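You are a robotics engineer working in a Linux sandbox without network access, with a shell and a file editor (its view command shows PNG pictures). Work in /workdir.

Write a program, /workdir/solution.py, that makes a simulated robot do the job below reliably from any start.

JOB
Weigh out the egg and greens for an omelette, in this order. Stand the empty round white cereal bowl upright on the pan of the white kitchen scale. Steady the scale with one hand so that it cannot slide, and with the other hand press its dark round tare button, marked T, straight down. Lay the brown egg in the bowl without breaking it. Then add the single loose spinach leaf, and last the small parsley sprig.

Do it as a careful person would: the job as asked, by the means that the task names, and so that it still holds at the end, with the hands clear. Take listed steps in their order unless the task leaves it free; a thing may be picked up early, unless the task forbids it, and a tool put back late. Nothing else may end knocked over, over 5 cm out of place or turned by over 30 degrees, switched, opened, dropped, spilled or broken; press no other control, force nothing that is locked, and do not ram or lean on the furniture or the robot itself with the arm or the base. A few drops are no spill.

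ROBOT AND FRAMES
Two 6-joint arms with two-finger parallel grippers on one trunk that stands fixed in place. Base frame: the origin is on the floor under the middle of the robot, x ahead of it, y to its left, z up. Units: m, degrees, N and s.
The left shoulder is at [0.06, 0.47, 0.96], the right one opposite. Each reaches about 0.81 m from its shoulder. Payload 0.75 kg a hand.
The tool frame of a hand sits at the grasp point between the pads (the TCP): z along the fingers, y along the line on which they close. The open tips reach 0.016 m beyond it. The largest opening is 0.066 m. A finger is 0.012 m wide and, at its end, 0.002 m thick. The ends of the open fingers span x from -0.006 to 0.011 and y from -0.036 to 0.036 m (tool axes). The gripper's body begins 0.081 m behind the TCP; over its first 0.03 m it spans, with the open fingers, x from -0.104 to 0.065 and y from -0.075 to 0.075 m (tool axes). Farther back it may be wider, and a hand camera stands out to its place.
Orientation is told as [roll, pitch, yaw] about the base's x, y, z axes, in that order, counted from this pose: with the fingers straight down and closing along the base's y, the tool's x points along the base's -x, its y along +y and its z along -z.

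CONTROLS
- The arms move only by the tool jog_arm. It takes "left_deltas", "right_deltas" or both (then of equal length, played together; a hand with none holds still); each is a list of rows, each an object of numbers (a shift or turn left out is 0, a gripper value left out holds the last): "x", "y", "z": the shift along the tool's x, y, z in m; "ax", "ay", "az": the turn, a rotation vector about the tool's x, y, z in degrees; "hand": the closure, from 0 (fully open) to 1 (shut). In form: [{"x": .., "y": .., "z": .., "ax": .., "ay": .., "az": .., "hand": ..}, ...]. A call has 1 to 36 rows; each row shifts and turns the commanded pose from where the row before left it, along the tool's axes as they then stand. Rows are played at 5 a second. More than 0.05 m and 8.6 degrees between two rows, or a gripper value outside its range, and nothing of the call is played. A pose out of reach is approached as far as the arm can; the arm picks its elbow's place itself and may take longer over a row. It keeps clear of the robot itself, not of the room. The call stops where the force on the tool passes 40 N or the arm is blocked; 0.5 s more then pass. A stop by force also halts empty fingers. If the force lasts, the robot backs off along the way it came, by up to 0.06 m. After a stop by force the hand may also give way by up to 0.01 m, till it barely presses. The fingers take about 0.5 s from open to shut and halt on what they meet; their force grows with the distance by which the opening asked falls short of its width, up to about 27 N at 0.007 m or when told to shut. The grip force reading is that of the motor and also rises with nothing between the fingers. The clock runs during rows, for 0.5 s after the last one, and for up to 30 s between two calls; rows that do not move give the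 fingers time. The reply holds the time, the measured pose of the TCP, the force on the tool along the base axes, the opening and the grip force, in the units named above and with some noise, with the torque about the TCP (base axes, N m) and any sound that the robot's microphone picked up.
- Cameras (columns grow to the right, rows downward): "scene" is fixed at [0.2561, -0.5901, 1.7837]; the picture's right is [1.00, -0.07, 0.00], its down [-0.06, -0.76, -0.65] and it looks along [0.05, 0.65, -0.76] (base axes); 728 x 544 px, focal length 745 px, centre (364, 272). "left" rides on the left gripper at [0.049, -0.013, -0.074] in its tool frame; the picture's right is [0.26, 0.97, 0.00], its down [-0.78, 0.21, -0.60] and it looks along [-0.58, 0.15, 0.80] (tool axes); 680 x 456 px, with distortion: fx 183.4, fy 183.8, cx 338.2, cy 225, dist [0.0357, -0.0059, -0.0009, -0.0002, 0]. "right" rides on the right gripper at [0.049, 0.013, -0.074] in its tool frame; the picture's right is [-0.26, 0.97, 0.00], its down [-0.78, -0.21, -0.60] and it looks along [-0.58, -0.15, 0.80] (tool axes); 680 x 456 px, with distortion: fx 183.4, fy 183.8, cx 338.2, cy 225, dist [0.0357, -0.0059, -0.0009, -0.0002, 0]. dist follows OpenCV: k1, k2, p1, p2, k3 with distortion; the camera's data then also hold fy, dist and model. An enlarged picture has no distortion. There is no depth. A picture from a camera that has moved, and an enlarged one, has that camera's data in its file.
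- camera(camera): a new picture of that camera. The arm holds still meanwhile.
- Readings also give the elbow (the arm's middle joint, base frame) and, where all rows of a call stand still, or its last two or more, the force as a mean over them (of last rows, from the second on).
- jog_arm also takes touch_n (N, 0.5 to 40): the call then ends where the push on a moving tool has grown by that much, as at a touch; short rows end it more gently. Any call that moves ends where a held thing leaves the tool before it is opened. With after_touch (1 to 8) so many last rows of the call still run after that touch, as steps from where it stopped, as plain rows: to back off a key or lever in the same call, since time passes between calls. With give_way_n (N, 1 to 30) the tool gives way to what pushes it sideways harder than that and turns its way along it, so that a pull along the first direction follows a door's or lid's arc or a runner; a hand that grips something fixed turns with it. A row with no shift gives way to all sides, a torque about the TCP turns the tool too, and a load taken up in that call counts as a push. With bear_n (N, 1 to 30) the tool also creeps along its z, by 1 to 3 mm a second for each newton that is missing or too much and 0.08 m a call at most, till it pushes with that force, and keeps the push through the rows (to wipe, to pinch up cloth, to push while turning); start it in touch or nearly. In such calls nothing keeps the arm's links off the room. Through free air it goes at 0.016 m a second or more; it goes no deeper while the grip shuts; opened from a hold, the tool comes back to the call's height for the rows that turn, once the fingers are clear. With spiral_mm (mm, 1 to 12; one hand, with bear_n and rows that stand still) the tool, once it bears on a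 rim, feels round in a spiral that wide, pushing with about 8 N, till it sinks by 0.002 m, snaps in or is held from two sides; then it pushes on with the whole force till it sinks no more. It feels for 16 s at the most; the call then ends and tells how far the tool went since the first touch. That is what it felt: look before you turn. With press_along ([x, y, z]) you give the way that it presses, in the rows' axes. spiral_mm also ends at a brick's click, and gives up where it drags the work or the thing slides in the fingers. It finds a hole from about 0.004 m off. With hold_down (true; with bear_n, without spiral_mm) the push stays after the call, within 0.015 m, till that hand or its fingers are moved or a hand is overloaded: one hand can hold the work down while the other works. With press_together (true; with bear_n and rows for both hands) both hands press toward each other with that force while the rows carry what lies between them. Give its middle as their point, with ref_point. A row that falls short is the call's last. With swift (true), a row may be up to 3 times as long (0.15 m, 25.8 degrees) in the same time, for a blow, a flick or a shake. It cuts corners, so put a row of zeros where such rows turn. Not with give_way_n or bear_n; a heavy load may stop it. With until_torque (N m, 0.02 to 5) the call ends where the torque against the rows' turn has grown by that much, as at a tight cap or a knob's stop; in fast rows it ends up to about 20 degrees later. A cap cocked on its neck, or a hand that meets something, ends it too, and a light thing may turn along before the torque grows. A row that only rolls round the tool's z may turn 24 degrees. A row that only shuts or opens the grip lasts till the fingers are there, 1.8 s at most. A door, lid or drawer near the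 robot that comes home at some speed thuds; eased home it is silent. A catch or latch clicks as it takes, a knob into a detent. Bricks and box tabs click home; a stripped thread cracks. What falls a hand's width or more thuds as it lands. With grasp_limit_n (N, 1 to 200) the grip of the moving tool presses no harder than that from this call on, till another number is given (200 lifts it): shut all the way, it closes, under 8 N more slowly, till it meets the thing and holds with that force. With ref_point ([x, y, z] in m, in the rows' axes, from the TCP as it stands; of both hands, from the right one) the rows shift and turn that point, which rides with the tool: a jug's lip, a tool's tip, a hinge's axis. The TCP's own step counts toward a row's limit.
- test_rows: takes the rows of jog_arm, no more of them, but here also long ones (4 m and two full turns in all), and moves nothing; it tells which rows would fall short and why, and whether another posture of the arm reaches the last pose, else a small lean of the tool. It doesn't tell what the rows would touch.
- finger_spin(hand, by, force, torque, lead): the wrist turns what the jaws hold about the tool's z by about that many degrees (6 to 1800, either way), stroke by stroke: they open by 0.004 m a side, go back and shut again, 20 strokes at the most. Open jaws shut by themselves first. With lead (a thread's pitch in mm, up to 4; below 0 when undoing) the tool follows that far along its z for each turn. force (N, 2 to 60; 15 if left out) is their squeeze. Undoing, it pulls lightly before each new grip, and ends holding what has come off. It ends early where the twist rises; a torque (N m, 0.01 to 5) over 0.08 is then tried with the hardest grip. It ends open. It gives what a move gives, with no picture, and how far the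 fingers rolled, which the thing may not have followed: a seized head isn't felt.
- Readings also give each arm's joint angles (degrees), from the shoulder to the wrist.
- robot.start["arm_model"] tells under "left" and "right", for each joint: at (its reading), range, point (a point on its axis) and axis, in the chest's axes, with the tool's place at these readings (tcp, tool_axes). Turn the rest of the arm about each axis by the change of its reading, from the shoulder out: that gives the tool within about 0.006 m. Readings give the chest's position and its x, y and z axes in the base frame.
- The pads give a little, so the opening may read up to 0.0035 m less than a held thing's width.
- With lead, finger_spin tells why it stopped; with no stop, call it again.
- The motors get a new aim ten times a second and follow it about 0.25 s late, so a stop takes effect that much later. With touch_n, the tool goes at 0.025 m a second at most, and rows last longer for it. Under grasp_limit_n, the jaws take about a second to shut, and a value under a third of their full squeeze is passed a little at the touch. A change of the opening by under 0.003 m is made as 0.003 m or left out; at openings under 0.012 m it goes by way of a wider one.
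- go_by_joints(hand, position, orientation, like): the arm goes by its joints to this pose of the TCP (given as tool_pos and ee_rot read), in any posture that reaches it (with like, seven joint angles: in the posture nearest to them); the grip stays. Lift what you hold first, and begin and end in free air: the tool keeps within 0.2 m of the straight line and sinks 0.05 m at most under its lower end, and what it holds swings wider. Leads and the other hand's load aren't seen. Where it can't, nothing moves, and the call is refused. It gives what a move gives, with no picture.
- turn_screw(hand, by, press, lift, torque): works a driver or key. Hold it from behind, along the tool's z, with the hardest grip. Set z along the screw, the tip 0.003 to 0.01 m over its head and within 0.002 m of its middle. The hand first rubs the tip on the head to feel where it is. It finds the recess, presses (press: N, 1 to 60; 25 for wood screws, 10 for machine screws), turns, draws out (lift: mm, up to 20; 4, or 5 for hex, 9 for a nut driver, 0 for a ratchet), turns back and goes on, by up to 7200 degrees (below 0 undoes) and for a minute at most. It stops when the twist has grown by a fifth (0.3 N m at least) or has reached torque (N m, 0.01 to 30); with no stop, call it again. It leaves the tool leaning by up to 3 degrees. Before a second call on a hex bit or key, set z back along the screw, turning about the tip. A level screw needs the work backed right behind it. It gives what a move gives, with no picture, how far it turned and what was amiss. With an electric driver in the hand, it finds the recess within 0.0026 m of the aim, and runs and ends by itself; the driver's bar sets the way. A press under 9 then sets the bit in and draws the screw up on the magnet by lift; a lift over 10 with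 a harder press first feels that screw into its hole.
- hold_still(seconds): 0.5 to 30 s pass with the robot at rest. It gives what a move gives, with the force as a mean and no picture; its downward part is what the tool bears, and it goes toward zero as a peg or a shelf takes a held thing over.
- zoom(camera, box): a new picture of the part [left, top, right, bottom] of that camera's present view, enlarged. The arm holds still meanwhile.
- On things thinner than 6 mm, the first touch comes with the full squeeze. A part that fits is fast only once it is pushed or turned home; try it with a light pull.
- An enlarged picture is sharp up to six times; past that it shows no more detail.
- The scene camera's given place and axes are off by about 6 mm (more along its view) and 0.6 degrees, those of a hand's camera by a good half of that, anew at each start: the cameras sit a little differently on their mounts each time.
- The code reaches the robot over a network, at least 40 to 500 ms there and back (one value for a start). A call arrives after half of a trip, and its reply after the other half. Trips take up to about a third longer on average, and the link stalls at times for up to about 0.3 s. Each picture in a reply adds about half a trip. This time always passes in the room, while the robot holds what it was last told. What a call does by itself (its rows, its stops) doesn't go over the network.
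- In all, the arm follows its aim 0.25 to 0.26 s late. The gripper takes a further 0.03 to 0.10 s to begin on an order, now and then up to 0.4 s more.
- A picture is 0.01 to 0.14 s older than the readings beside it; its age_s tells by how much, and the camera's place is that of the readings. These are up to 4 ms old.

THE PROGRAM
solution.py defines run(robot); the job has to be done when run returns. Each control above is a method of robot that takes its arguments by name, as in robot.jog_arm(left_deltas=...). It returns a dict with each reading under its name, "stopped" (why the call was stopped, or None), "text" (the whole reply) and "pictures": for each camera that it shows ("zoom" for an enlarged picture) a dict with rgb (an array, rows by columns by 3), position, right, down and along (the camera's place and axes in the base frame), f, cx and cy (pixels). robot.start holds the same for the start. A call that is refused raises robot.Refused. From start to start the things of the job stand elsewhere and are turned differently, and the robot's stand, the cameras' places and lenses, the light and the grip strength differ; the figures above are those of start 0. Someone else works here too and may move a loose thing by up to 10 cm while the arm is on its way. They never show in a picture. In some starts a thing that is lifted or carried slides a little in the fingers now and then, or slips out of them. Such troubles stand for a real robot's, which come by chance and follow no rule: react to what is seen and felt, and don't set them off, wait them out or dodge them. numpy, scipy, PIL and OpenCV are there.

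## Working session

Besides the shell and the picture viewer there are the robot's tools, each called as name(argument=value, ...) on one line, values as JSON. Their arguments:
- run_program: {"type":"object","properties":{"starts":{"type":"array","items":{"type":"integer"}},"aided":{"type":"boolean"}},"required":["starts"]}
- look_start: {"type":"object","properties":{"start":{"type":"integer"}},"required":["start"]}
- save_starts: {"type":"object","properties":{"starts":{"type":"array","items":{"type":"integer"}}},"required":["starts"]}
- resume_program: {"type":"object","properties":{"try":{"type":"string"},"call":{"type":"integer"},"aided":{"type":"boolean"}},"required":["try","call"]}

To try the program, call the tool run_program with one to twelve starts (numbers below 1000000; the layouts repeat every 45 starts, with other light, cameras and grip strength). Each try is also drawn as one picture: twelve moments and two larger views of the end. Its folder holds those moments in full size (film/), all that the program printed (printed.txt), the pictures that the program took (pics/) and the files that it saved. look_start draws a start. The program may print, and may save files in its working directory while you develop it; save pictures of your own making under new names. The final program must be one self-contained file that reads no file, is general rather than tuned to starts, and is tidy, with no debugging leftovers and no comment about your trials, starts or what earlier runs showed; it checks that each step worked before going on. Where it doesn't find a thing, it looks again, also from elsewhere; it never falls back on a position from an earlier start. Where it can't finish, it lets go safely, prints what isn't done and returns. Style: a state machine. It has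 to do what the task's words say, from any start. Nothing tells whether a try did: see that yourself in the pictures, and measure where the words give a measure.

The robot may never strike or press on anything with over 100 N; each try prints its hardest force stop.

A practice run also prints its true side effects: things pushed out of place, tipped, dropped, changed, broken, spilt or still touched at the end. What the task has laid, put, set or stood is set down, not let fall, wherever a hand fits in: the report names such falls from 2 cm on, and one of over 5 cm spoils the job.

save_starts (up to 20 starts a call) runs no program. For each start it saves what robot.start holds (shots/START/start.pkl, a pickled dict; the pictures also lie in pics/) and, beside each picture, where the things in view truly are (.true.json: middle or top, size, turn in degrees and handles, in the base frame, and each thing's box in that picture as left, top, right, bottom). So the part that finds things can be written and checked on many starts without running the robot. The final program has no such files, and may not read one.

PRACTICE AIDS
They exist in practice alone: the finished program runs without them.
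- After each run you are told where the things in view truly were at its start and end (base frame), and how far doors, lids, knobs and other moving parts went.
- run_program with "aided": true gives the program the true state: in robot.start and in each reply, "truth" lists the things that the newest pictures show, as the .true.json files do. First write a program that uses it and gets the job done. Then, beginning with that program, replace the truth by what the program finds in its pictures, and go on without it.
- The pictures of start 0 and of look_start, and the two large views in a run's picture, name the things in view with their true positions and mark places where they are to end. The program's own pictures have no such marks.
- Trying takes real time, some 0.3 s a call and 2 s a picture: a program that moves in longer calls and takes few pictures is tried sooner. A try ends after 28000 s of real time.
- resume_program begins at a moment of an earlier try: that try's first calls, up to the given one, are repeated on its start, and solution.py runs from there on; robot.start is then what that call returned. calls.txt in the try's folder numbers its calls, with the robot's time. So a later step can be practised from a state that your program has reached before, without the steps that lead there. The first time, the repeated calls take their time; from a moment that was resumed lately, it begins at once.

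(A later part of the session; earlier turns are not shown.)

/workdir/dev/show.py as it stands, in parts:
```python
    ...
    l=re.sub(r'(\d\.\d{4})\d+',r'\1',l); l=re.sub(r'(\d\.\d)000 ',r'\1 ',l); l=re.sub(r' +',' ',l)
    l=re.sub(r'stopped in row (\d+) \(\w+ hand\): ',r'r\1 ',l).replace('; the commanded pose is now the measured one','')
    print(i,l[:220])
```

```bash
cd /workdir && echo 34; sed -n '352,368p' runs/025_start34/log.txt | grep -v miss | sed 's/stopped in//; s/; the commanded pose is now the measured one//' | cut -c1-200; echo 35;  sed -n '246,276p' runs/025_start35/log.txt | grep -v miss | sed 's/stopped in//; s/; the commanded pose is now the measured one//'| cut -c1-200; echo 38;  sed -n '283,298p' runs/025_start38/log.txt | grep -v miss | sed 's/stopped in//; s/; the commanded pose is now the measured one//'| cut -c1-200
```

```text
34
  jog left 275.6000 1 [ 0.3227 -0.0108  0.9175] L 0.574 F 31 -5.7000 o 0.0628   | [0.319, -0.01, 0.904] tilt 10
  jog left 276.5000 1 [ 0.3232 -0.011   0.9154] L 0.574 F 22 -2.5000 o 0.0629   | [0.319, -0.01, 0.904] tilt 10
  jog left 277.4000 1 [ 0.3233 -0.0111  0.9154] L 0.574 F 16 2.2000 o 0.0628   | [0.319, -0.01, 0.904] tilt 10
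  jog left 278.2000 1 [ 0.3233 -0.0112  0.9154] L 0.574 F 13 6.8000 o 0.0627   | [0.319, -0.01, 0.904] tilt 10
at grasp [-0.1978 -0.8028 -1.6323]
  jog left 279.1000 1 [ 0.3233 -0.0113  0.9155] L 0.575 F 9 6.1000 o 0.0627   | [0.319, -0.01, 0.904] tilt 10
  jog left 281.6000 1 [ 0.3236 -0.0115  0.9157] L 0.575 F 12 6.4000 o 0.0393   | [0.318, -0.013, 0.904] tilt 10
  jog left 282.4000 1 [ 0.3235 -0.0114  0.9157] L 0.574 F 5 0.8000 o 0.0393   | [0.318, -0.013, 0.904] tilt 10
  jog left 284.1000 1 [ 0.3231 -0.0118  0.9208] L 0.576 F 28 -6.0000 o 0.0306  STOP  row 1 (left hand): the held thing left the tool | [0.318, -0.012, 0.904] tilt 10
SETBACK the left arm was  row 1 (left hand): the held thing left the tool
===== RECOVER spinach leaf
  jog left 284.9000 9 [ 0.3234 -0.0122  0.9202] L 0.575 F 3 0.4000 o 0.0222  STOP  row 1 (left hand): the held thing left the tool | [0.318, -0.013, 0.904] tilt 2
SETBACK the left arm was  row 1 (left hand): the held thing left the tool
===== RECOVER spinach leaf
  jog left 287.4000 9 [ 0.3236 -0.0118  0.9988] L 0.576 F 7 -5.9000 o 0.0000   | [0.319, -0.013, 0.904] tilt 10
===== NEXT spinach leaf
35
  jog right 172.2000 3 [ 0.3967 -0.1894  0.9384] L 0.453 F 4 3.3000 o 0.0627   | [0.381, -0.199, 0.904] tilt 10
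  jog right 173.5000 3 [ 0.3938 -0.1904  0.926 ] L 0.453 F 11 -0.1000 o 0.0627   | [0.381, -0.199, 0.904] tilt 10
  jog right 174.2000 1 [ 0.3943 -0.1908  0.9227] L 0.453 F 8 2.9000 o 0.0627   | [0.381, -0.199, 0.904] tilt 10
  jog right 175.0000 1 [ 0.3937 -0.191   0.9175] L 0.453 F 11 0.0000 o 0.0627   | [0.381, -0.199, 0.904] tilt 10
  jog right 175.8000 1 [ 0.3937 -0.1912  0.917 ] L 0.453 F 10 4.9000 o 0.0627   | [0.381, -0.199, 0.904] tilt 10
  jog right 176.5000 1 [ 0.3938 -0.1911  0.9169] L 0.453 F 15 10.6000 o 0.0626   | [0.381, -0.199, 0.904] tilt 10
at grasp [-1.6528 -0.9802 -0.0618]
  jog right 177.3000 1 [ 0.395  -0.1903  0.9175] L 0.454 F 14 -1.2000 o 0.0627   | [0.381, -0.199, 0.904] tilt 10
  jog right 179.7000 1 [ 0.3953 -0.1903  0.9181] L 0.454 F 6 0.3000 o 0.0391   | [0.381, -0.2, 0.905] tilt 5
  jog right 181.4000 6 [ 0.3965 -0.1898  0.9494] L 0.454 F 11 -3.5000 o 0.0391   | [0.383, -0.198, 0.936] tilt 9
===== PLACE spinach leaf
goal right cost 10.2 lean 6 L 0.578 roll -55 at [0.3548 0.0028 0.9761] open 0.049 2161
  jog right 186.0000 17 [ 0.3502 -0.0052  1.0595] L 0.569 F 24 -9.7000 o 0.0392   | [0.346, -0.012, 1.045] tilt 19
  look right v022
bowl [(np.float32(0.42207843), array([ 0.3569, -0.0303,  0.918 ]))]
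  jog right 188.1000 7 [0.3559 0.0035 0.9987] L 0.569 F 5 4.7000 o 0.0392   | [0.35, -0.005, 0.985] tilt 14
  jog right 189.3000 3 [0.3552 0.0001 0.9859] L 0.568 F 4 2.7000 o 0.0392   | [0.35, -0.009, 0.972] tilt 11
  jog right 190.1000 1 [ 0.3548 -0.0002  0.9822] L 0.568 F 6 5.4000 o 0.0392   | [0.349, -0.009, 0.968] tilt 11
  jog right 191.6000 1 [ 0.3548 -0.0005  0.9767] L 0.568 F 2 -0.4000 o 0.0231  STOP  row 1 (right hand): the held thing left the tool | [0.346, -0.015, 0.955] tilt 34
SETBACK the right arm was  row 1 (right hand): the held thing left the tool
===== RECOVER spinach leaf
  jog right 192.3000 1 [ 0.3548 -0.0005  0.9767] L 0.568 F 3 -1.2000 o 0.0120   | [0.346, -0.015, 0.954] tilt 36
  jog right 193.1000 1 [ 0.3548 -0.0005  0.9767] L 0.568 F 6 2.0000 o 0.0000   | [0.345, -0.015, 0.954] tilt 36
  jog right 193.8000 1 [ 0.3548 -0.0005  0.9767] L 0.568 F 6 2.1000 o 0.0000   | [0.345, -0.015, 0.954] tilt 36
  jog right 195.0000 2 [ 0.3549 -0.0006  0.9767] L 0.568 F 3 -2.2000 o 0.0200   | [0.342, -0.017, 0.954] tilt 39
38
  jog right 207.0000 1 [ 0.3622 -0.3046  0.9223] L 0.382 F 5 4.8000 o 0.0619   | [0.368, -0.314, 0.904] tilt 10
  jog right 207.8000 1 [ 0.3617 -0.3045  0.9186] L 0.382 F 4 1.1000 o 0.0619   | [0.368, -0.314, 0.904] tilt 10
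  jog right 208.6000 1 [ 0.3617 -0.3046  0.9183] L 0.382 F 11 8.9000 o 0.0619   | [0.368, -0.314, 0.904] tilt 10
  jog right 209.3000 1 [ 0.362  -0.3046  0.9182] L 0.382 F 16 13.5000 o 0.0616   | [0.368, -0.314, 0.904] tilt 10
at grasp [-0.1869 -0.5214  1.1815]
  jog right 210.1000 1 [ 0.362  -0.3045  0.9182] L 0.382 F 6 4.1000 o 0.0616   | [0.368, -0.314, 0.904] tilt 10
  jog right 212.4000 1 [ 0.3622 -0.3048  0.9183] L 0.383 F 5 2.8000 o 0.0403   | [0.369, -0.314, 0.904] tilt 10
  jog right 213.2000 1 [ 0.3616 -0.305   0.9183] L 0.382 F 7 1.5000 o 0.0403   | [0.369, -0.315, 0.904] tilt 10
  jog right 214.0000 1 [ 0.3614 -0.3049  0.9183] L 0.382 F 4 -3.7000 o 0.0400   | [0.368, -0.314, 0.904] tilt 10
  jog right 214.7000 1 [ 0.361  -0.3053  0.9182] L 0.382 F 7 -3.9000 o 0.0400   | [0.368, -0.315, 0.904] tilt 10
  jog right 215.5000 1 [ 0.361  -0.3052  0.9183] L 0.382 F 9 -4.4000 o 0.0400   | [0.368, -0.315, 0.904] tilt 10
  jog right 216.3000 1 [ 0.3615 -0.3049  0.9214] L 0.382 F 12 -3.3000 o 0.0400   | [0.368, -0.314, 0.907] tilt 10
  jog right 219.0000 6 [ 0.3635 -0.3037  0.9586] L 0.382 F 1 -0.7000 o 0.0223  STOP  row 6 (right hand): the held thing left the tool | [0.379, -0.322, 0.904] tilt 10
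SETBACK the right arm was  row 6 (right hand): the held thing left the tool
===== RECOVER spinach leaf
  jog right 219.8000 1 [ 0.3635 -0.3037  0.9586] L 0.382 F 2 1.9000 o 0.0112   | [0.379, -0.322, 0.904] tilt 10
```

```bash
cd /workdir && ls && wc -l src/*.py
```

```text
build.py
dev
log.txt
pics
runs
shots
solution.py
src
start0
  150 src/00_head.py
   46 src/05_dev.py
  478 src/10_vision.py
  321 src/20_arm.py
  374 src/30_plan.py
  515 src/40_job.py
 1884 total
```

```bash
cd /workdir && cat src/00_head.py src/05_dev.py src/40_job.py
```

```text
"""Weigh out an egg, a spinach leaf and a parsley sprig in a tared bowl.

The scene camera finds the things. Each arm is calibrated against the scale with its own camera,
which then guides every grasp. A state machine works through the steps and checks each of them.
Lengths are in metres and angles in radians unless a name says otherwise.
"""
from dataclasses import dataclass, replace
from enum import Enum, auto
from functools import lru_cache
from itertools import chain, product

import cv2
import numpy as np
from scipy import ndimage
from scipy.optimize import least_squares
from scipy.spatial import ConvexHull
from scipy.spatial.distance import cdist
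from scipy.spatial.transform import Rotation

# ---------------------------------------------------------------- the things

COUNTER = 0.900
WORK_AREA = np.array([[0.17, -0.52], [0.74, 0.56]])

SCALE_TOP = COUNTER + 0.018
SCALE_HALF = np.array([0.110, 0.085])
SCALE_SLAB = 0.0058
# Places on the scale's face: u runs from its middle toward the display, v toward the button's side.
PAN = np.array([-0.018, 0.0])
PAN_HALF = np.array([0.070, 0.073])
BUTTON = np.array([0.0865, 0.055])
BUTTON_RADIUS = 0.009
BUTTON_TOP = SCALE_TOP + 0.003
DISPLAY = np.array([0.087, 0.0])
DISPLAY_HALF = np.array([0.012, 0.030])

BOWL_HEIGHT = 0.068
RIM_RADIUS = 0.073
FOOT_RADIUS = 0.030
BOWL_FLOOR = 0.008
# The middle of the bowl's wall as radius and height above the foot, from the floor to the rim.
BOWL_WALL = np.array([[0.0, 0.0045], [0.030, 0.0045], [0.039, 0.010], [0.050, 0.019], [0.060, 0.0295],
                      [0.066, 0.040], [0.070, 0.052], [0.073, 0.065]])
WALL_HALF = 0.0035


@dataclass(frozen=True)
class Food:
    name: str
    middle: float        # height of its middle over what it lies on
    half_height: float
    area: float          # as seen from above
    bite: float          # how far the fingertips reach past its middle
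    squeeze: float       # N
    turn_cost: float     # of gripping it a radian off square
    lean_cost: float     # of the fingers leaning by a radian
    tilt_cost: float     # of one fingertip standing a radian higher than the other
    grips: tuple         # where along its longer side it may be taken


EGG = Food("egg", 0.020, 0.021, 0.00178, 0.012, 8.0, 1.6, 4.0, 12.0, (0.0,))
SPINACH = Food("spinach leaf", 0.005, 0.004, 0.00165, 0.003, 2.5, 12.0, 45.0, 200.0, (0.0,))
PARSLEY = Food("parsley sprig", 0.019, 0.015, 0.00190, 0.013, 4.5, 4.0, 4.0, 15.0,
               (-0.024, -0.016, -0.008, 0.0, 0.008, 0.016, 0.024))
FOODS = (EGG, SPINACH, PARSLEY)

# ---------------------------------------------------------------- the robot

SHOULDERS = {"left": np.array([0.06, 0.47, 0.96]), "right": np.array([0.06, -0.47, 0.96])}
SHOULDER, ELBOW, PITCH = 1, 2, 4
UPPER_ARM = np.array([0.06, 0.0, 0.30])
FOREARM = 0.30
HAND = 0.20
TIP = 0.016
TIP_MIDDLE = 0.0025
TIP_HALF_WIDTH = 0.006
FULL_OPENING = 0.066
FULL_SQUEEZE = 200.0
CAMERA = np.array([0.049, 0.0, -0.074])
FINGERS_DOWN = np.diag([-1.0, 1.0, -1.0])

# ---------------------------------------------------------------- geometry

UP = np.array([0.0, 0.0, 1.0])


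def rot_x(angle):
    c, s = np.cos(angle), np.sin(angle)
    return np.array([[1.0, 0.0, 0.0], [0.0, c, -s], [0.0, s, c]])


def rot_y(angle):
    c, s = np.cos(angle), np.sin(angle)
    return np.array([[c, 0.0, s], [0.0, 1.0, 0.0], [-s, 0.0, c]])


def rot_z(angle):
    c, s = np.cos(angle), np.sin(angle)
    return np.array([[c, -s, 0.0], [s, c, 0.0], [0.0, 0.0, 1.0]])


def turn(vector):
    return Rotation.from_rotvec(vector).as_matrix()


def turn_of(matrix):
    return Rotation.from_matrix(matrix).as_rotvec()


def heading(angle):
    return np.stack([np.cos(angle), np.sin(angle)], -1)


def bearing(vector):
    return np.arctan2(vector[1], vector[0])


def wrap(angle):
    return (angle + np.pi) % (2 * np.pi) - np.pi


def at(xy, z):
    """The point or points xy at height z."""
    xy = np.asarray(xy, float)[..., :2]
    return np.concatenate([xy, np.broadcast_to(z, xy.shape[:-1])[..., None]], -1)


def norm(vector):
    return np.linalg.norm(vector, axis=-1)


def degrees(low, high, step):
    """Angles from low to high degrees, in radians."""
    return np.radians(np.arange(low, high + step / 2, step))


def rings(*radii, count=8):
    """The origin and points on circles about it."""
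    spokes = heading(np.arange(count) * 2 * np.pi / count)
    return np.vstack([np.zeros((1, 2))] + [radius * spokes for radius in radii])


def closure(opening):
    return float(np.clip(1 - opening / FULL_OPENING, 0, 1))


class Setback(Exception):
    """A step did not go as planned."""


import pickle as _pickle
np.set_printoptions(suppress=True, linewidth=220, precision=4)
_LOG = []
TRACE_FILE = "log.txt"
def trace(*items):
    def show(v):
        if isinstance(v, (float, np.floating)): return "%.4f" % v
        return str(v)
    line = " ".join(show(v) for v in items)
    if TRACE_FILE is None: print(line)
    elif TRACE_FILE:
        with open(TRACE_FILE, "a") as f: f.write(line + "\n")


_COUNT = [0]
def dev_keep(view):
    _COUNT[0] += 1
    name = "v%03d" % _COUNT[0]
    if TRACE_FILE:
        cv2.imwrite(name + ".jpg", view.rgb[..., ::-1], [cv2.IMWRITE_JPEG_QUALITY, 95])
        _pickle.dump({k: v for k, v in vars(view).items() if k != "rgb"}, open(name + ".pkl", "wb"))
    return name
_WATCH = [None]
_LAST = {}
def dev_note(arm, reply):
    out = ""
    for t in reply.get("truth", []):
        if t["name"] not in ("cereal bowl", "kitchen scale", "egg", "spinach leaf", "parsley sprig"): continue
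        c = np.array(t.get("centre", [0, 0, 0]))
        if t["name"] == _WATCH[0]:
            out = "| %s tilt %s" % (t["centre"], t["tilt"]) + out
        if t["name"] not in _LAST: _LAST[t["name"]] = c
        if norm(c - _LAST[t["name"]]) > 0.004:
            if t["name"] != _WATCH[0] or norm(arm.pose.point - c) > 0.11:
                out += " MOVED %s %s->%s" % (t["name"], _LAST[t["name"]].tolist(), c.tolist())
            _LAST[t["name"]] = c
    other = "left" if arm.side == "right" else "right"
    if reply[other + "_tool_pos"][2] < 0.96: out += " other z %.4f Fz %.1f" % (reply[other + "_tool_pos"][2], reply[other + "_wrist_force"][2])
    return out
def dev_watch(name):
    _WATCH[0] = name
    return name
def dev_say(c):
    if c.arm is None: return "none %.1f" % c.cost
    z = c.pose.axes[:, 2]; q = np.degrees(c.arm.joints_for(c.pose))
    return "%s cost %.1f lean %.0f L %.3f roll %.0f at %s open %.3f %s" % (c.arm.side, c.cost, np.degrees(np.arccos(min(1, -z[2]))), norm(c.pose.point - HAND * z - c.arm.shoulder), q[5], c.pose.point, c.opening, "RELAY" if isinstance(c.detail, Sighting) else c.detail if not isinstance(c.detail, Choice) else "")
# ---------------------------------------------------------------- the job

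class State(Enum):
    SURVEY = auto()
    CALIBRATE = auto()
    NEXT = auto()
    LOOK = auto()
    PICK = auto()
    PLACE = auto()
    TARE = auto()
    RECOVER = auto()
    LEAVE = auto()
    END = auto()


BOWL, TARE = "bowl", "tare"
STEPS = {BOWL: "standing the bowl on the scale", TARE: "taring the scale", EGG: "laying the egg in the bowl",
         SPINACH: "adding the spinach leaf", PARSLEY: "adding the parsley sprig"}
HOVER = 0.075
MOST_TRIES = 8
ZERO_TEXT_LENGTH = 0.033
# How far a hand's command goes on past what it touches: the soft joints make about 1 N of each millimetre.
STEADY_PUSH = 0.009
BUTTON_PUSH = 0.022


@dataclass
class Hold:
    grasp: Choice
    load: np.ndarray    # the held thing as balls in tool axes

    def middle(self, pose):
        return pose.carry(np.average(self.load[:, :3], 0, self.load[:, 3] ** 2))


class Job:
    def __init__(self, robot):
        self.robot = robot
        self.arms = Arm(robot, "left"), Arm(robot, "right")
        self.scale = self.bowl = self.hull = None
        self.foods = {}
        self.done, self.step = set(), BOWL
        self.tries = dict.fromkeys(STEPS, 0)
        self.active, self.hold = None, None
        self.steady_costs = STEADY_COSTS.copy()

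    def run(self):
        handlers = {State.SURVEY: self.survey, State.CALIBRATE: self.calibrate, State.NEXT: self.next_step,
                    State.LOOK: self.look, State.PICK: self.pick, State.PLACE: self.place, State.TARE: self.tare,
                    State.RECOVER: self.recover, State.LEAVE: self.leave}
        state = State.SURVEY
        while state is not State.END:
            trace("=====", state.name, dev_watch(getattr(self.step, "name", "cereal bowl")))
            try:
                state = handlers[state]()
            except (Setback, self.robot.Refused) as setback:
                print(f"While {STEPS[self.step]}: {setback}.")
                trace("SETBACK", setback)
                self.tries[self.step] += 1
                state = State.RECOVER if self.tries[self.step] < MOST_TRIES else State.LEAVE
        missing = [text for step, text in STEPS.items() if step not in self.done]
        print("Not done: " + "; ".join(missing) + "." if missing else "All done.")

    # ---- what is known

    def other(self, arm):
        return self.arms[arm is self.arms[0]]

    def calibrated(self):
        return all(len(arm.sightings) >= 2 for arm in self.arms)

    def room(self, without=None):
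        balls = [seen.balls for food, seen in self.foods.items() if food is not without]
        return Room(self.scale, None if without == BOWL else self.bowl, np.vstack(balls + [np.zeros((0, 4))]))

    def floor_at(self, xy):
        return SCALE_TOP if np.all(np.abs(self.scale.local(xy)) < SCALE_HALF) else COUNTER

    def bowl_on_pan(self):
        return self.bowl is not None and norm(self.scale.local(self.bowl) - PAN) < 0.038

    def in_bowl(self, food):
        return food in self.foods and self.foods[food].floor not in (COUNTER, SCALE_TOP)

    def spot_scale(self, view, area):
        """Tell whether the view shows the scale; note its place if that differs by more than the view may err."""
        found = find_scale(view, area, self.bowl)
        trace("scale", found)
        if not found or found[1] < 0.4:
            return False
        error = 0.006 if norm(view.position - self.robot.start["pictures"]["scene"]["position"]) < 0.01 else 0.022
        if self.scale is None or norm(found[0].place(BUTTON) - self.scale.place(BUTTON)) > error:
            self.scale = found[0]
        return True

    def spot_bowl(self, view, area):
        """Note the bowl's place if the view shows it; tell whether it does."""
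        finds = [(find_bowl(view, area, floor), floor) for floor in (COUNTER, SCALE_TOP)]
        finds = [(found[1], at(found[0], floor)) for found, floor in finds if found and self.floor_at(found[0]) == floor]
        strength, foot = max(finds, key=lambda find: find[0], default=(0.0, None))
        trace("bowl", finds)
        if strength > 0.35:
            self.bowl = foot
        return strength > 0.35

    def spot_food(self, view, food, area):
        """Note the food's place if the view shows it; tell whether it does."""
        step = max(0.0007, np.max(area[1] - area[0]) / 900)
        seen = find_food(view, food, area, COUNTER, step)
        if seen:
            point = at(seen.xy, COUNTER + food.middle)
            floor = self.floor_at(view.slide(point, SCALE_TOP + food.middle))
            if self.bowl is not None and norm(view.slide(point, self.bowl[2] + BOWL_HEIGHT)[:2] - self.bowl[:2]) < RIM_RADIUS:
                floor = self.bowl[2] + BOWL_FLOOR + (0.0 if food is EGG else 0.008)
            if floor != COUNTER:
                seen = find_food(view, food, around(view.slide(point, floor + food.middle), 0.07), floor, 0.0007)
        trace("food", food.name, seen and (seen.xy, round(np.degrees(seen.angle)), round(seen.length, 3), round(seen.width, 3), seen.whole, seen.floor))
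        if seen:
            self.foods[food] = seen
        return seen is not None

    def spot(self, view, thing, area):
        return self.spot_bowl(view, area) if thing == BOWL else self.spot_food(view, thing, area)

    def where(self, thing):
        if thing == BOWL:
            return None if self.bowl is None else self.bowl + 0.05 * UP
        return at(self.foods[thing].xy, self.foods[thing].floor) if thing in self.foods else None

    def glance(self, area):
        """The scene camera's view of the area, wherever the arms are."""
        lens = View(self.robot.start["pictures"]["scene"])
        box = lens.box(at(list(product(*area.T)), SCALE_TOP))
        view = View(self.robot.zoom(camera="scene", box=box)["pictures"]["zoom"])
        trace("  look scene", dev_keep(view))
        return view

    def scene_view(self, area=WORK_AREA):
        self.send_home(*self.arms)
        return self.glance(area)

    def scale_moved(self, arm):
        """Whether the scene camera, or else the hand's, shows that the scale has been moved; if so, note where to."""
        scale, area = self.scale, around(self.scale.place(BUTTON), 0.13)
        if not self.spot_scale(self.glance(around(scale.xy, 0.24)), area):
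            self.spot_scale(arm.look(scale.xy, 0.24), area)
        return self.scale is not scale

    # ---- moving

    def move(self, arm, joints, opening=None):
        if self.scale is None:
            arm.glide(joints, 0.028)
        elif self.hold and self.hold.grasp.arm is arm:
            travel(arm, joints, self.room(self.step), self.hold.load, step=0.018)
        else:
            travel(arm, joints, self.room(), opening=opening)

    def send_home(self, *arms):
        for arm in arms:
            if norm(arm.joints - arm.home) > np.radians(8):
                self.move(arm, arm.home)

    def bring(self, arm, joints, opening=None):
        """Take the arm, with what it holds, to the joint position while the other one keeps away."""
        self.send_home(self.other(arm))
        self.active = arm
        self.move(arm, joints, opening)

    def view_from_above(self, arm, target, distance, reach, **stance):
        self.bring(arm, arm.viewpoint(target, distance, **stance), FULL_OPENING)
        return arm.look(target, reach, target[2])

    def nearest(self, xy):
        return min(self.arms, key=lambda arm: arm.distance(xy) - 0.08 * (arm is self.active))

    # ---- states

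    def survey(self):
        """Find the scale, and with it whatever else is in view."""
        scale = self.scale
        views = chain([View(self.robot.start["pictures"]["scene"])], self.wide_views()) if scale is None else [self.scene_view()]
        for view in views:
            if self.spot_scale(view, WORK_AREA):
                break
        if self.scale is None:
            self.tries[BOWL] += 2
            raise Setback("the scale is not in sight")
        if scale is not None and self.scale is not scale:
            for arm in self.arms:
                arm.forget()
            raise Setback("the scale has been moved")
        for thing in (BOWL, *FOODS):
            self.spot(view, thing, WORK_AREA)
        # The counter is convex, so it holds everything between the things that lie on it.
< truncated lines 392-403 >
...:
                    break
                if arm.mount is None and not arm.sightings:
                    arm.measure_mount()
                target = at(self.scale.place(0.35 * BUTTON), SCALE_TOP)
                self.bring(arm, arm.viewpoint(target, distance, np.radians(lean), np.radians(swerve)), FULL_OPENING)
                if arm.mount is None:
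                    arm.measure_mount()
                arm.calibrate(self.scale, self.bowl)
            if len(arm.sightings) < 2:
                arm.forget()
                raise Setback(f"the {arm.side} hand did not see the scale where it was expected")
        return State.SURVEY

    def next_step(self):
        if not self.bowl_on_pan():
            self.done.discard(BOWL)
        for self.step in STEPS:
            if self.step not in self.done:
                return State.TARE if self.step == TARE else State.LOOK
        return State.LEAVE

    def wide_views(self):
        yield self.scene_view()
        for arm, y in product(self.arms, (0.0, 0.25)):
            yield self.view_from_above(arm, np.array([0.44, np.sign(arm.shoulder[1]) * y, COUNTER]), 0.38, 0.3)

    def views_of(self, thing):
        """Views that may show the thing and the areas to search in them, the likeliest first."""
        place = self.where(thing)
        if place is not None:
            arm = self.nearest(place)
            yield self.view_from_above(arm, place, 0.23, 0.15), around(place, 0.13)
            yield self.view_from_above(arm, place, 0.34, 0.24), around(place, 0.22)
        for view in self.wide_views():
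            yield view, WORK_AREA

    def look(self):
        """Find the thing of the present step, and see whether it is where it belongs."""
        thing = self.step
        for view, area in self.views_of(thing):
            if self.bowl_on_pan():
                self.spot_scale(view, around(self.scale.place(BUTTON), 0.10))
                if thing != BOWL and np.all(view.shows(self.bowl, 40)):
                    self.spot_bowl(view, around(self.bowl, 0.03))
            if self.spot(view, thing, area):
                break
        else:
            self.tries[thing] += 2
            raise Setback("it is not in sight")
        if not (self.bowl_on_pan() if thing == BOWL else self.in_bowl(thing)):
            return State.PICK
        if thing is SPINACH:
            self.spot_food(view, EGG, around(self.bowl, 0.13))
        self.done.add(thing)
        return State.NEXT

    def plan_grasp(self, arm):
        if self.step == BOWL:
            return plan_rim(arm, self.room(), self.bowl[None], np.zeros(1), RIM_LEAN)
        # A grip that has failed is tried again with the hand tipped a little to either side.
        bias = np.radians(2.5) * (0, 0, 1, -1)[self.tries[self.step] % 4]
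        return plan_food_grasp(arm, self.room(self.step), self.step, self.foods[self.step], bias)

    def load_of(self, grasp):
        if self.step == BOWL:
            level = rim_pose(grasp.arm, np.zeros(3), 0.0, RIM_LEAN + RIM_SAG)
            return in_hand(level, bowl_balls(np.zeros(3)))
        return in_hand(grasp.pose, self.foods[self.step].balls)

    def plan_delivery(self, grasp):
        """Where the arm sets down what it takes with the grasp: at its goal, or for the other arm."""
        thing, giver, taker, room = self.step, grasp.arm, self.other(grasp.arm), self.room(self.step)

        def to_goal(arm):
            if thing == BOWL:
                return plan_bowl_on_pan(arm, self.arms, room, self.foods.values())
            return plan_release(arm, room, thing, self.load_of(grasp), min(grasp.detail + 0.010, FULL_OPENING))

        direct = to_goal(giver)
        if direct.cost < RELAY_COST:
            return direct
        onward = to_goal(taker).cost + RELAY_COST
        if onward >= min(direct.cost, WORST_COST):
            return direct
        if thing == BOWL:
            relay = plan_bowl_relay(giver, taker, room, self.hull)
        else:
            relay = plan_food_relay(grasp, taker, room, thing, self.foods[thing], self.hull)
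        return cheapest([direct, replace(relay, cost=relay.cost + onward)])

    def pick(self):
        """Take the thing with the arm that has the easier way, looking again from just above it."""
        thing = self.step
        grasps = [grasp for grasp in map(self.plan_grasp, self.arms) if grasp]
        grasp = cheapest([replace(grasp, cost=grasp.cost + self.plan_delivery(grasp).cost) for grasp in grasps])
        trace("grasp", dev_say(grasp))
        if not grasp:
            raise Setback("no arm reaches both it and its place")
        arm = grasp.arm
        for _ in range(4):
            self.bring(arm, arm.over(grasp.pose, HOVER), FULL_OPENING)
            place, before = self.where(thing), self.foods.get(thing)
            if not self.spot(arm.look(place, 0.14 if thing == BOWL else 0.09, place[2]), thing, around(place, 0.09)):
                raise Setback("it is no longer where it was")
            seen = self.foods.get(thing)
            if seen and norm(seen.xy - before.xy) < 0.008 and len(before.balls) > len(seen.balls):
                # From close by a finger may hide the stalk.
                self.foods[thing] = replace(seen, balls=before.moved(seen.xy, 0.0, seen.floor).balls)
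            hovered, grasp = grasp, self.plan_grasp(arm)
            trace("grasp", dev_say(grasp))
            if not grasp:
                self.tries[thing] += 1
                return State.PICK if self.tries[thing] < MOST_TRIES else State.LEAVE
            if norm(self.where(thing) - place) < 0.015 and hovered.pose.gap(grasp.pose)[1] < 0.4 and (not seen or seen.whole):
                break
        self.close_on(grasp)
        return State.PLACE

    def close_on(self, grasp):
        thing, arm = self.step, grasp.arm
        arm.glide(arm.over(grasp.pose, 0.045), opening=grasp.opening)
        arm.descend(grasp.pose, (0.032, 0.021, 0.010))
        if thing is SPINACH:
            # The leaf is so flat that the fingertips must slide over what it lies on.
            if not arm.lower(grasp.pose.point[2] - 0.025, 0.006):
                raise Setback("the fingertips found nothing under the leaf")
            trace("at grasp", (arm.pose.point - grasp.pose.point) * 1000)
            arm.scrape_shut(thing.squeeze)
        else:
            arm.descend(grasp.pose, (0.0,))
            trace("at grasp", (arm.pose.point - grasp.pose.point) * 1000)
            arm.grip(FULL_SQUEEZE if thing == BOWL else thing.squeeze)
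        low, high = (0.003, 0.02) if thing == BOWL else (grasp.detail - 0.02, grasp.opening - 0.005)
        if not low < arm.opening < high:
            raise Setback("the fingers did not get hold of it")
        if thing != BOWL:
            grasp = replace(grasp, detail=arm.opening)
        self.hold = Hold(grasp, self.load_of(grasp))
        arm.rise(0.035, 0.008)

    def holding(self):
        return self.hold is not None and self.hold.grasp.arm.opening > 0.002

    def check_hold(self):
        if not self.holding():
            raise Setback("it slipped from the fingers")

    def bowl_moved(self, arm):
        """Look at the bowl from above it; note its place and tell whether that has changed much."""
        bowl, area = self.bowl, around(self.bowl, 0.11)
        if not (self.spot_bowl(arm.look(bowl, 0.16, bowl[2] + BOWL_HEIGHT), area)
                or self.spot_bowl(self.glance(around(bowl, 0.24)), area)):
            raise Setback("the bowl is not in sight")
        return norm(self.bowl - bowl) > 0.012

    def place(self):
        """Carry the held thing to its place, look at that place once more and set the thing down."""
        thing, arm = self.step, self.hold.grasp.arm
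        if thing == BOWL:
            self.scale_moved(arm)
        for _ in range(3):
            self.check_hold()
            goal, bowl = self.plan_delivery(self.hold.grasp), self.bowl
            trace("goal", dev_say(goal))
            if not goal:
                raise Setback("its place is out of reach")
            into_bowl = thing != BOWL and not isinstance(goal.detail, Sighting)
            self.bring(arm, arm.over(goal.pose, 0.085 if into_bowl else 0.035))
            if not (self.bowl_moved(arm) if into_bowl else self.scale_moved(arm)):
                break
            if into_bowl:
                self.scale_moved(arm)
        else:
            raise Setback("its place does not stay put")
        self.check_hold()
        # The parsley is let go just over the leaf, which may stand on edge.
        spare = 0.010 * (into_bowl and thing is PARSLEY)
        self.set_down(goal.pose.shifted(self.bowl - bowl + spare * UP), goal.opening)
        if thing == BOWL:
            self.bowl = goal.detail
        elif into_bowl:
            self.foods[thing] = self.foods[thing].moved(self.hold.middle(arm.pose)[:2], 0.0, self.bowl[2] + BOWL_FLOOR)
        else:
            self.foods[thing] = goal.detail
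        self.hold = None
        self.tries[thing] += 1
        arm.rise(0.09 if into_bowl else HOVER)
        return State.LOOK if self.tries[thing] <= MOST_TRIES else State.LEAVE

    def set_down(self, pose, opening):
        arm = self.hold.grasp.arm
        arm.glide(arm.over(pose, 0.022), 0.012)
        arm.glide(arm.over(pose, 0.010), 0.008)
        beyond = {BOWL: 0.02, EGG: 0.012}.get(self.step, 0.0)
        arm.lower(pose.point[2] - beyond, 0.005)
        trace("landed", arm.push, (arm.pose.point - pose.point) * 1000)
        arm.set_opening(opening)

    def tare(self):
        """Hold the scale down by its casing with one hand and press the button with the other."""
        press = plan_tare(self.arms, self.room(), self.steady_costs)
        trace("tare", dev_say(press), press and dev_say(press.detail))
        if not press:
            raise Setback("the hands do not reach the button and the casing together")
        steady, presser, holder = press.detail, press.arm, press.detail.arm
        # Should this fail, another place on the casing is tried next.
        self.steady_costs[steady.detail] += 2.0
        self.steady(steady)
        clicked = self.press(press, self.room().also(arm_balls(holder, holder.pose)))
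        holder.rise(0.09)
        travel(presser, presser.home, self.room().also(arm_balls(holder, holder.pose)))
        if not clicked:
            raise Setback("the button did not click")
        lengths = (text_length(view, self.scale) for view in self.display_views())
        if next(filter(None, lengths), 0.0) > ZERO_TEXT_LENGTH:
            raise Setback("the scale does not show zero")
        self.done.add(TARE)
        return State.NEXT

    def steady(self, touch):
        arm, height = touch.arm, touch.pose.point[2]
        self.bring(arm, arm.over(touch.pose, 0.05), 0.0)
        if self.scale_moved(arm):
            self.done.discard(BOWL)
            raise Setback("the scale has been moved")
        arm.descend(touch.pose, (0.025, 0.010))
        met = arm.lower(height - 0.025, STEADY_PUSH)
        trace("steady", (arm.pose.point - touch.pose.point) * 1000)
        if not (met and -0.011 < arm.pose.point[2] - height < 0.009):
            raise Setback("the steadying hand did not come to rest on the scale")

    def press(self, touch, room):
        """Press the button home and let it go; tell whether it clicked."""
        arm, pose, expected = touch.arm, touch.pose, self.scale.place(BUTTON)
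        travel(arm, arm.over(pose, 0.06), room, opening=FULL_OPENING / 2)
        button = find_button(arm.look(expected, 0.06), self.scale)
        trace("button", None if button is None else (button - expected) * 1000)
        if button is not None:
            pose = pose.shifted(at(button - expected, 0.0))
        clicks = arm.clicks
        arm.glide(arm.over(pose, 0.04), opening=0.0)
        arm.descend(pose, (0.022, 0.008))
        while arm.clicks == clicks and arm.push < BUTTON_PUSH and arm.pose.point[2] > pose.point[2] - 0.014:
            arm.nudge(-0.003)
        arm.nudge(-0.004)
        arm.lower(pose.point[2] - 0.02, STEADY_PUSH)
        trace("pressed", arm.clicks > clicks, arm.push, (arm.pose.point - pose.point) * 1000)
        arm.rise(0.08)
        return arm.clicks > clicks

    def display_views(self):
        """Views in which the bowl does not hide the scale's display."""
        corners = at(self.scale.place(DISPLAY + DISPLAY_HALF * list(product((-1, 1), repeat=2))), SCALE_TOP)
        middle = corners.mean(0)
        if not np.any(behind_bowl(View(self.robot.start["pictures"]["scene"]).position, corners, self.bowl)):
            yield self.scene_view(around(middle, 0.06))
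        for arm in sorted(self.arms, key=lambda arm: arm.distance(middle)):
            for distance, swerve in product((0.24, 0.32), degrees(-40, 40, 20)[[2, 1, 3, 0, 4]]):
                joints = arm.viewpoint(middle, distance, swerve=swerve)
                if not np.any(behind_bowl(arm.pose_at(joints).carry(CAMERA), corners, self.bowl)):
                    yield self.view_from_above(arm, middle, distance, 0.07, swerve=swerve)
                    break

    def recover(self):
        """Get the hands free after a setback, and go on from what is then the case."""
        if self.hold:
            self.hold.grasp.arm.settle()
        if self.holding():
            self.hold.grasp.arm.rise(0.02)
            return State.PLACE
        self.free_hands()
        return State.NEXT if self.calibrated() else State.SURVEY

    def free_hands(self):
        if self.hold:
            # What has slipped from the fingers is looked for under them first.
            arm, xy = self.hold.grasp.arm, self.hold.middle(self.hold.grasp.arm.pose)[:2]
            if self.step == BOWL:
                self.bowl = at(xy, self.floor_at(xy))
            else:
                self.foods[self.step] = self.foods[self.step].moved(xy, 0.0, self.floor_at(xy))
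            self.hold = None
            arm.set_opening(min(arm.opening + 0.02, FULL_OPENING))
        for arm in self.arms:
            if arm.pose.point[2] < 1.0:
                arm.rise(1.01 - arm.pose.point[2])
        if self.step == TARE:
            for arm in self.arms:
                travel(arm, arm.home, self.room().also(arm_balls(self.other(arm), self.other(arm).pose)))

    def leave(self):
        """Put back what is still held and take the hands away."""
        for _ in range(MOST_TRIES):
            try:
                if self.holding():
                    grasp = self.hold.grasp
                    self.bring(grasp.arm, grasp.arm.over(grasp.pose, 0.035))
                    self.set_down(grasp.pose, grasp.opening)
                self.free_hands()
                self.send_home(*self.arms)
                break
            except (Setback, self.robot.Refused) as setback:
                print(f"While taking the hands away: {setback}.")
        return State.END


def run(robot):
    Job(robot).run()
```

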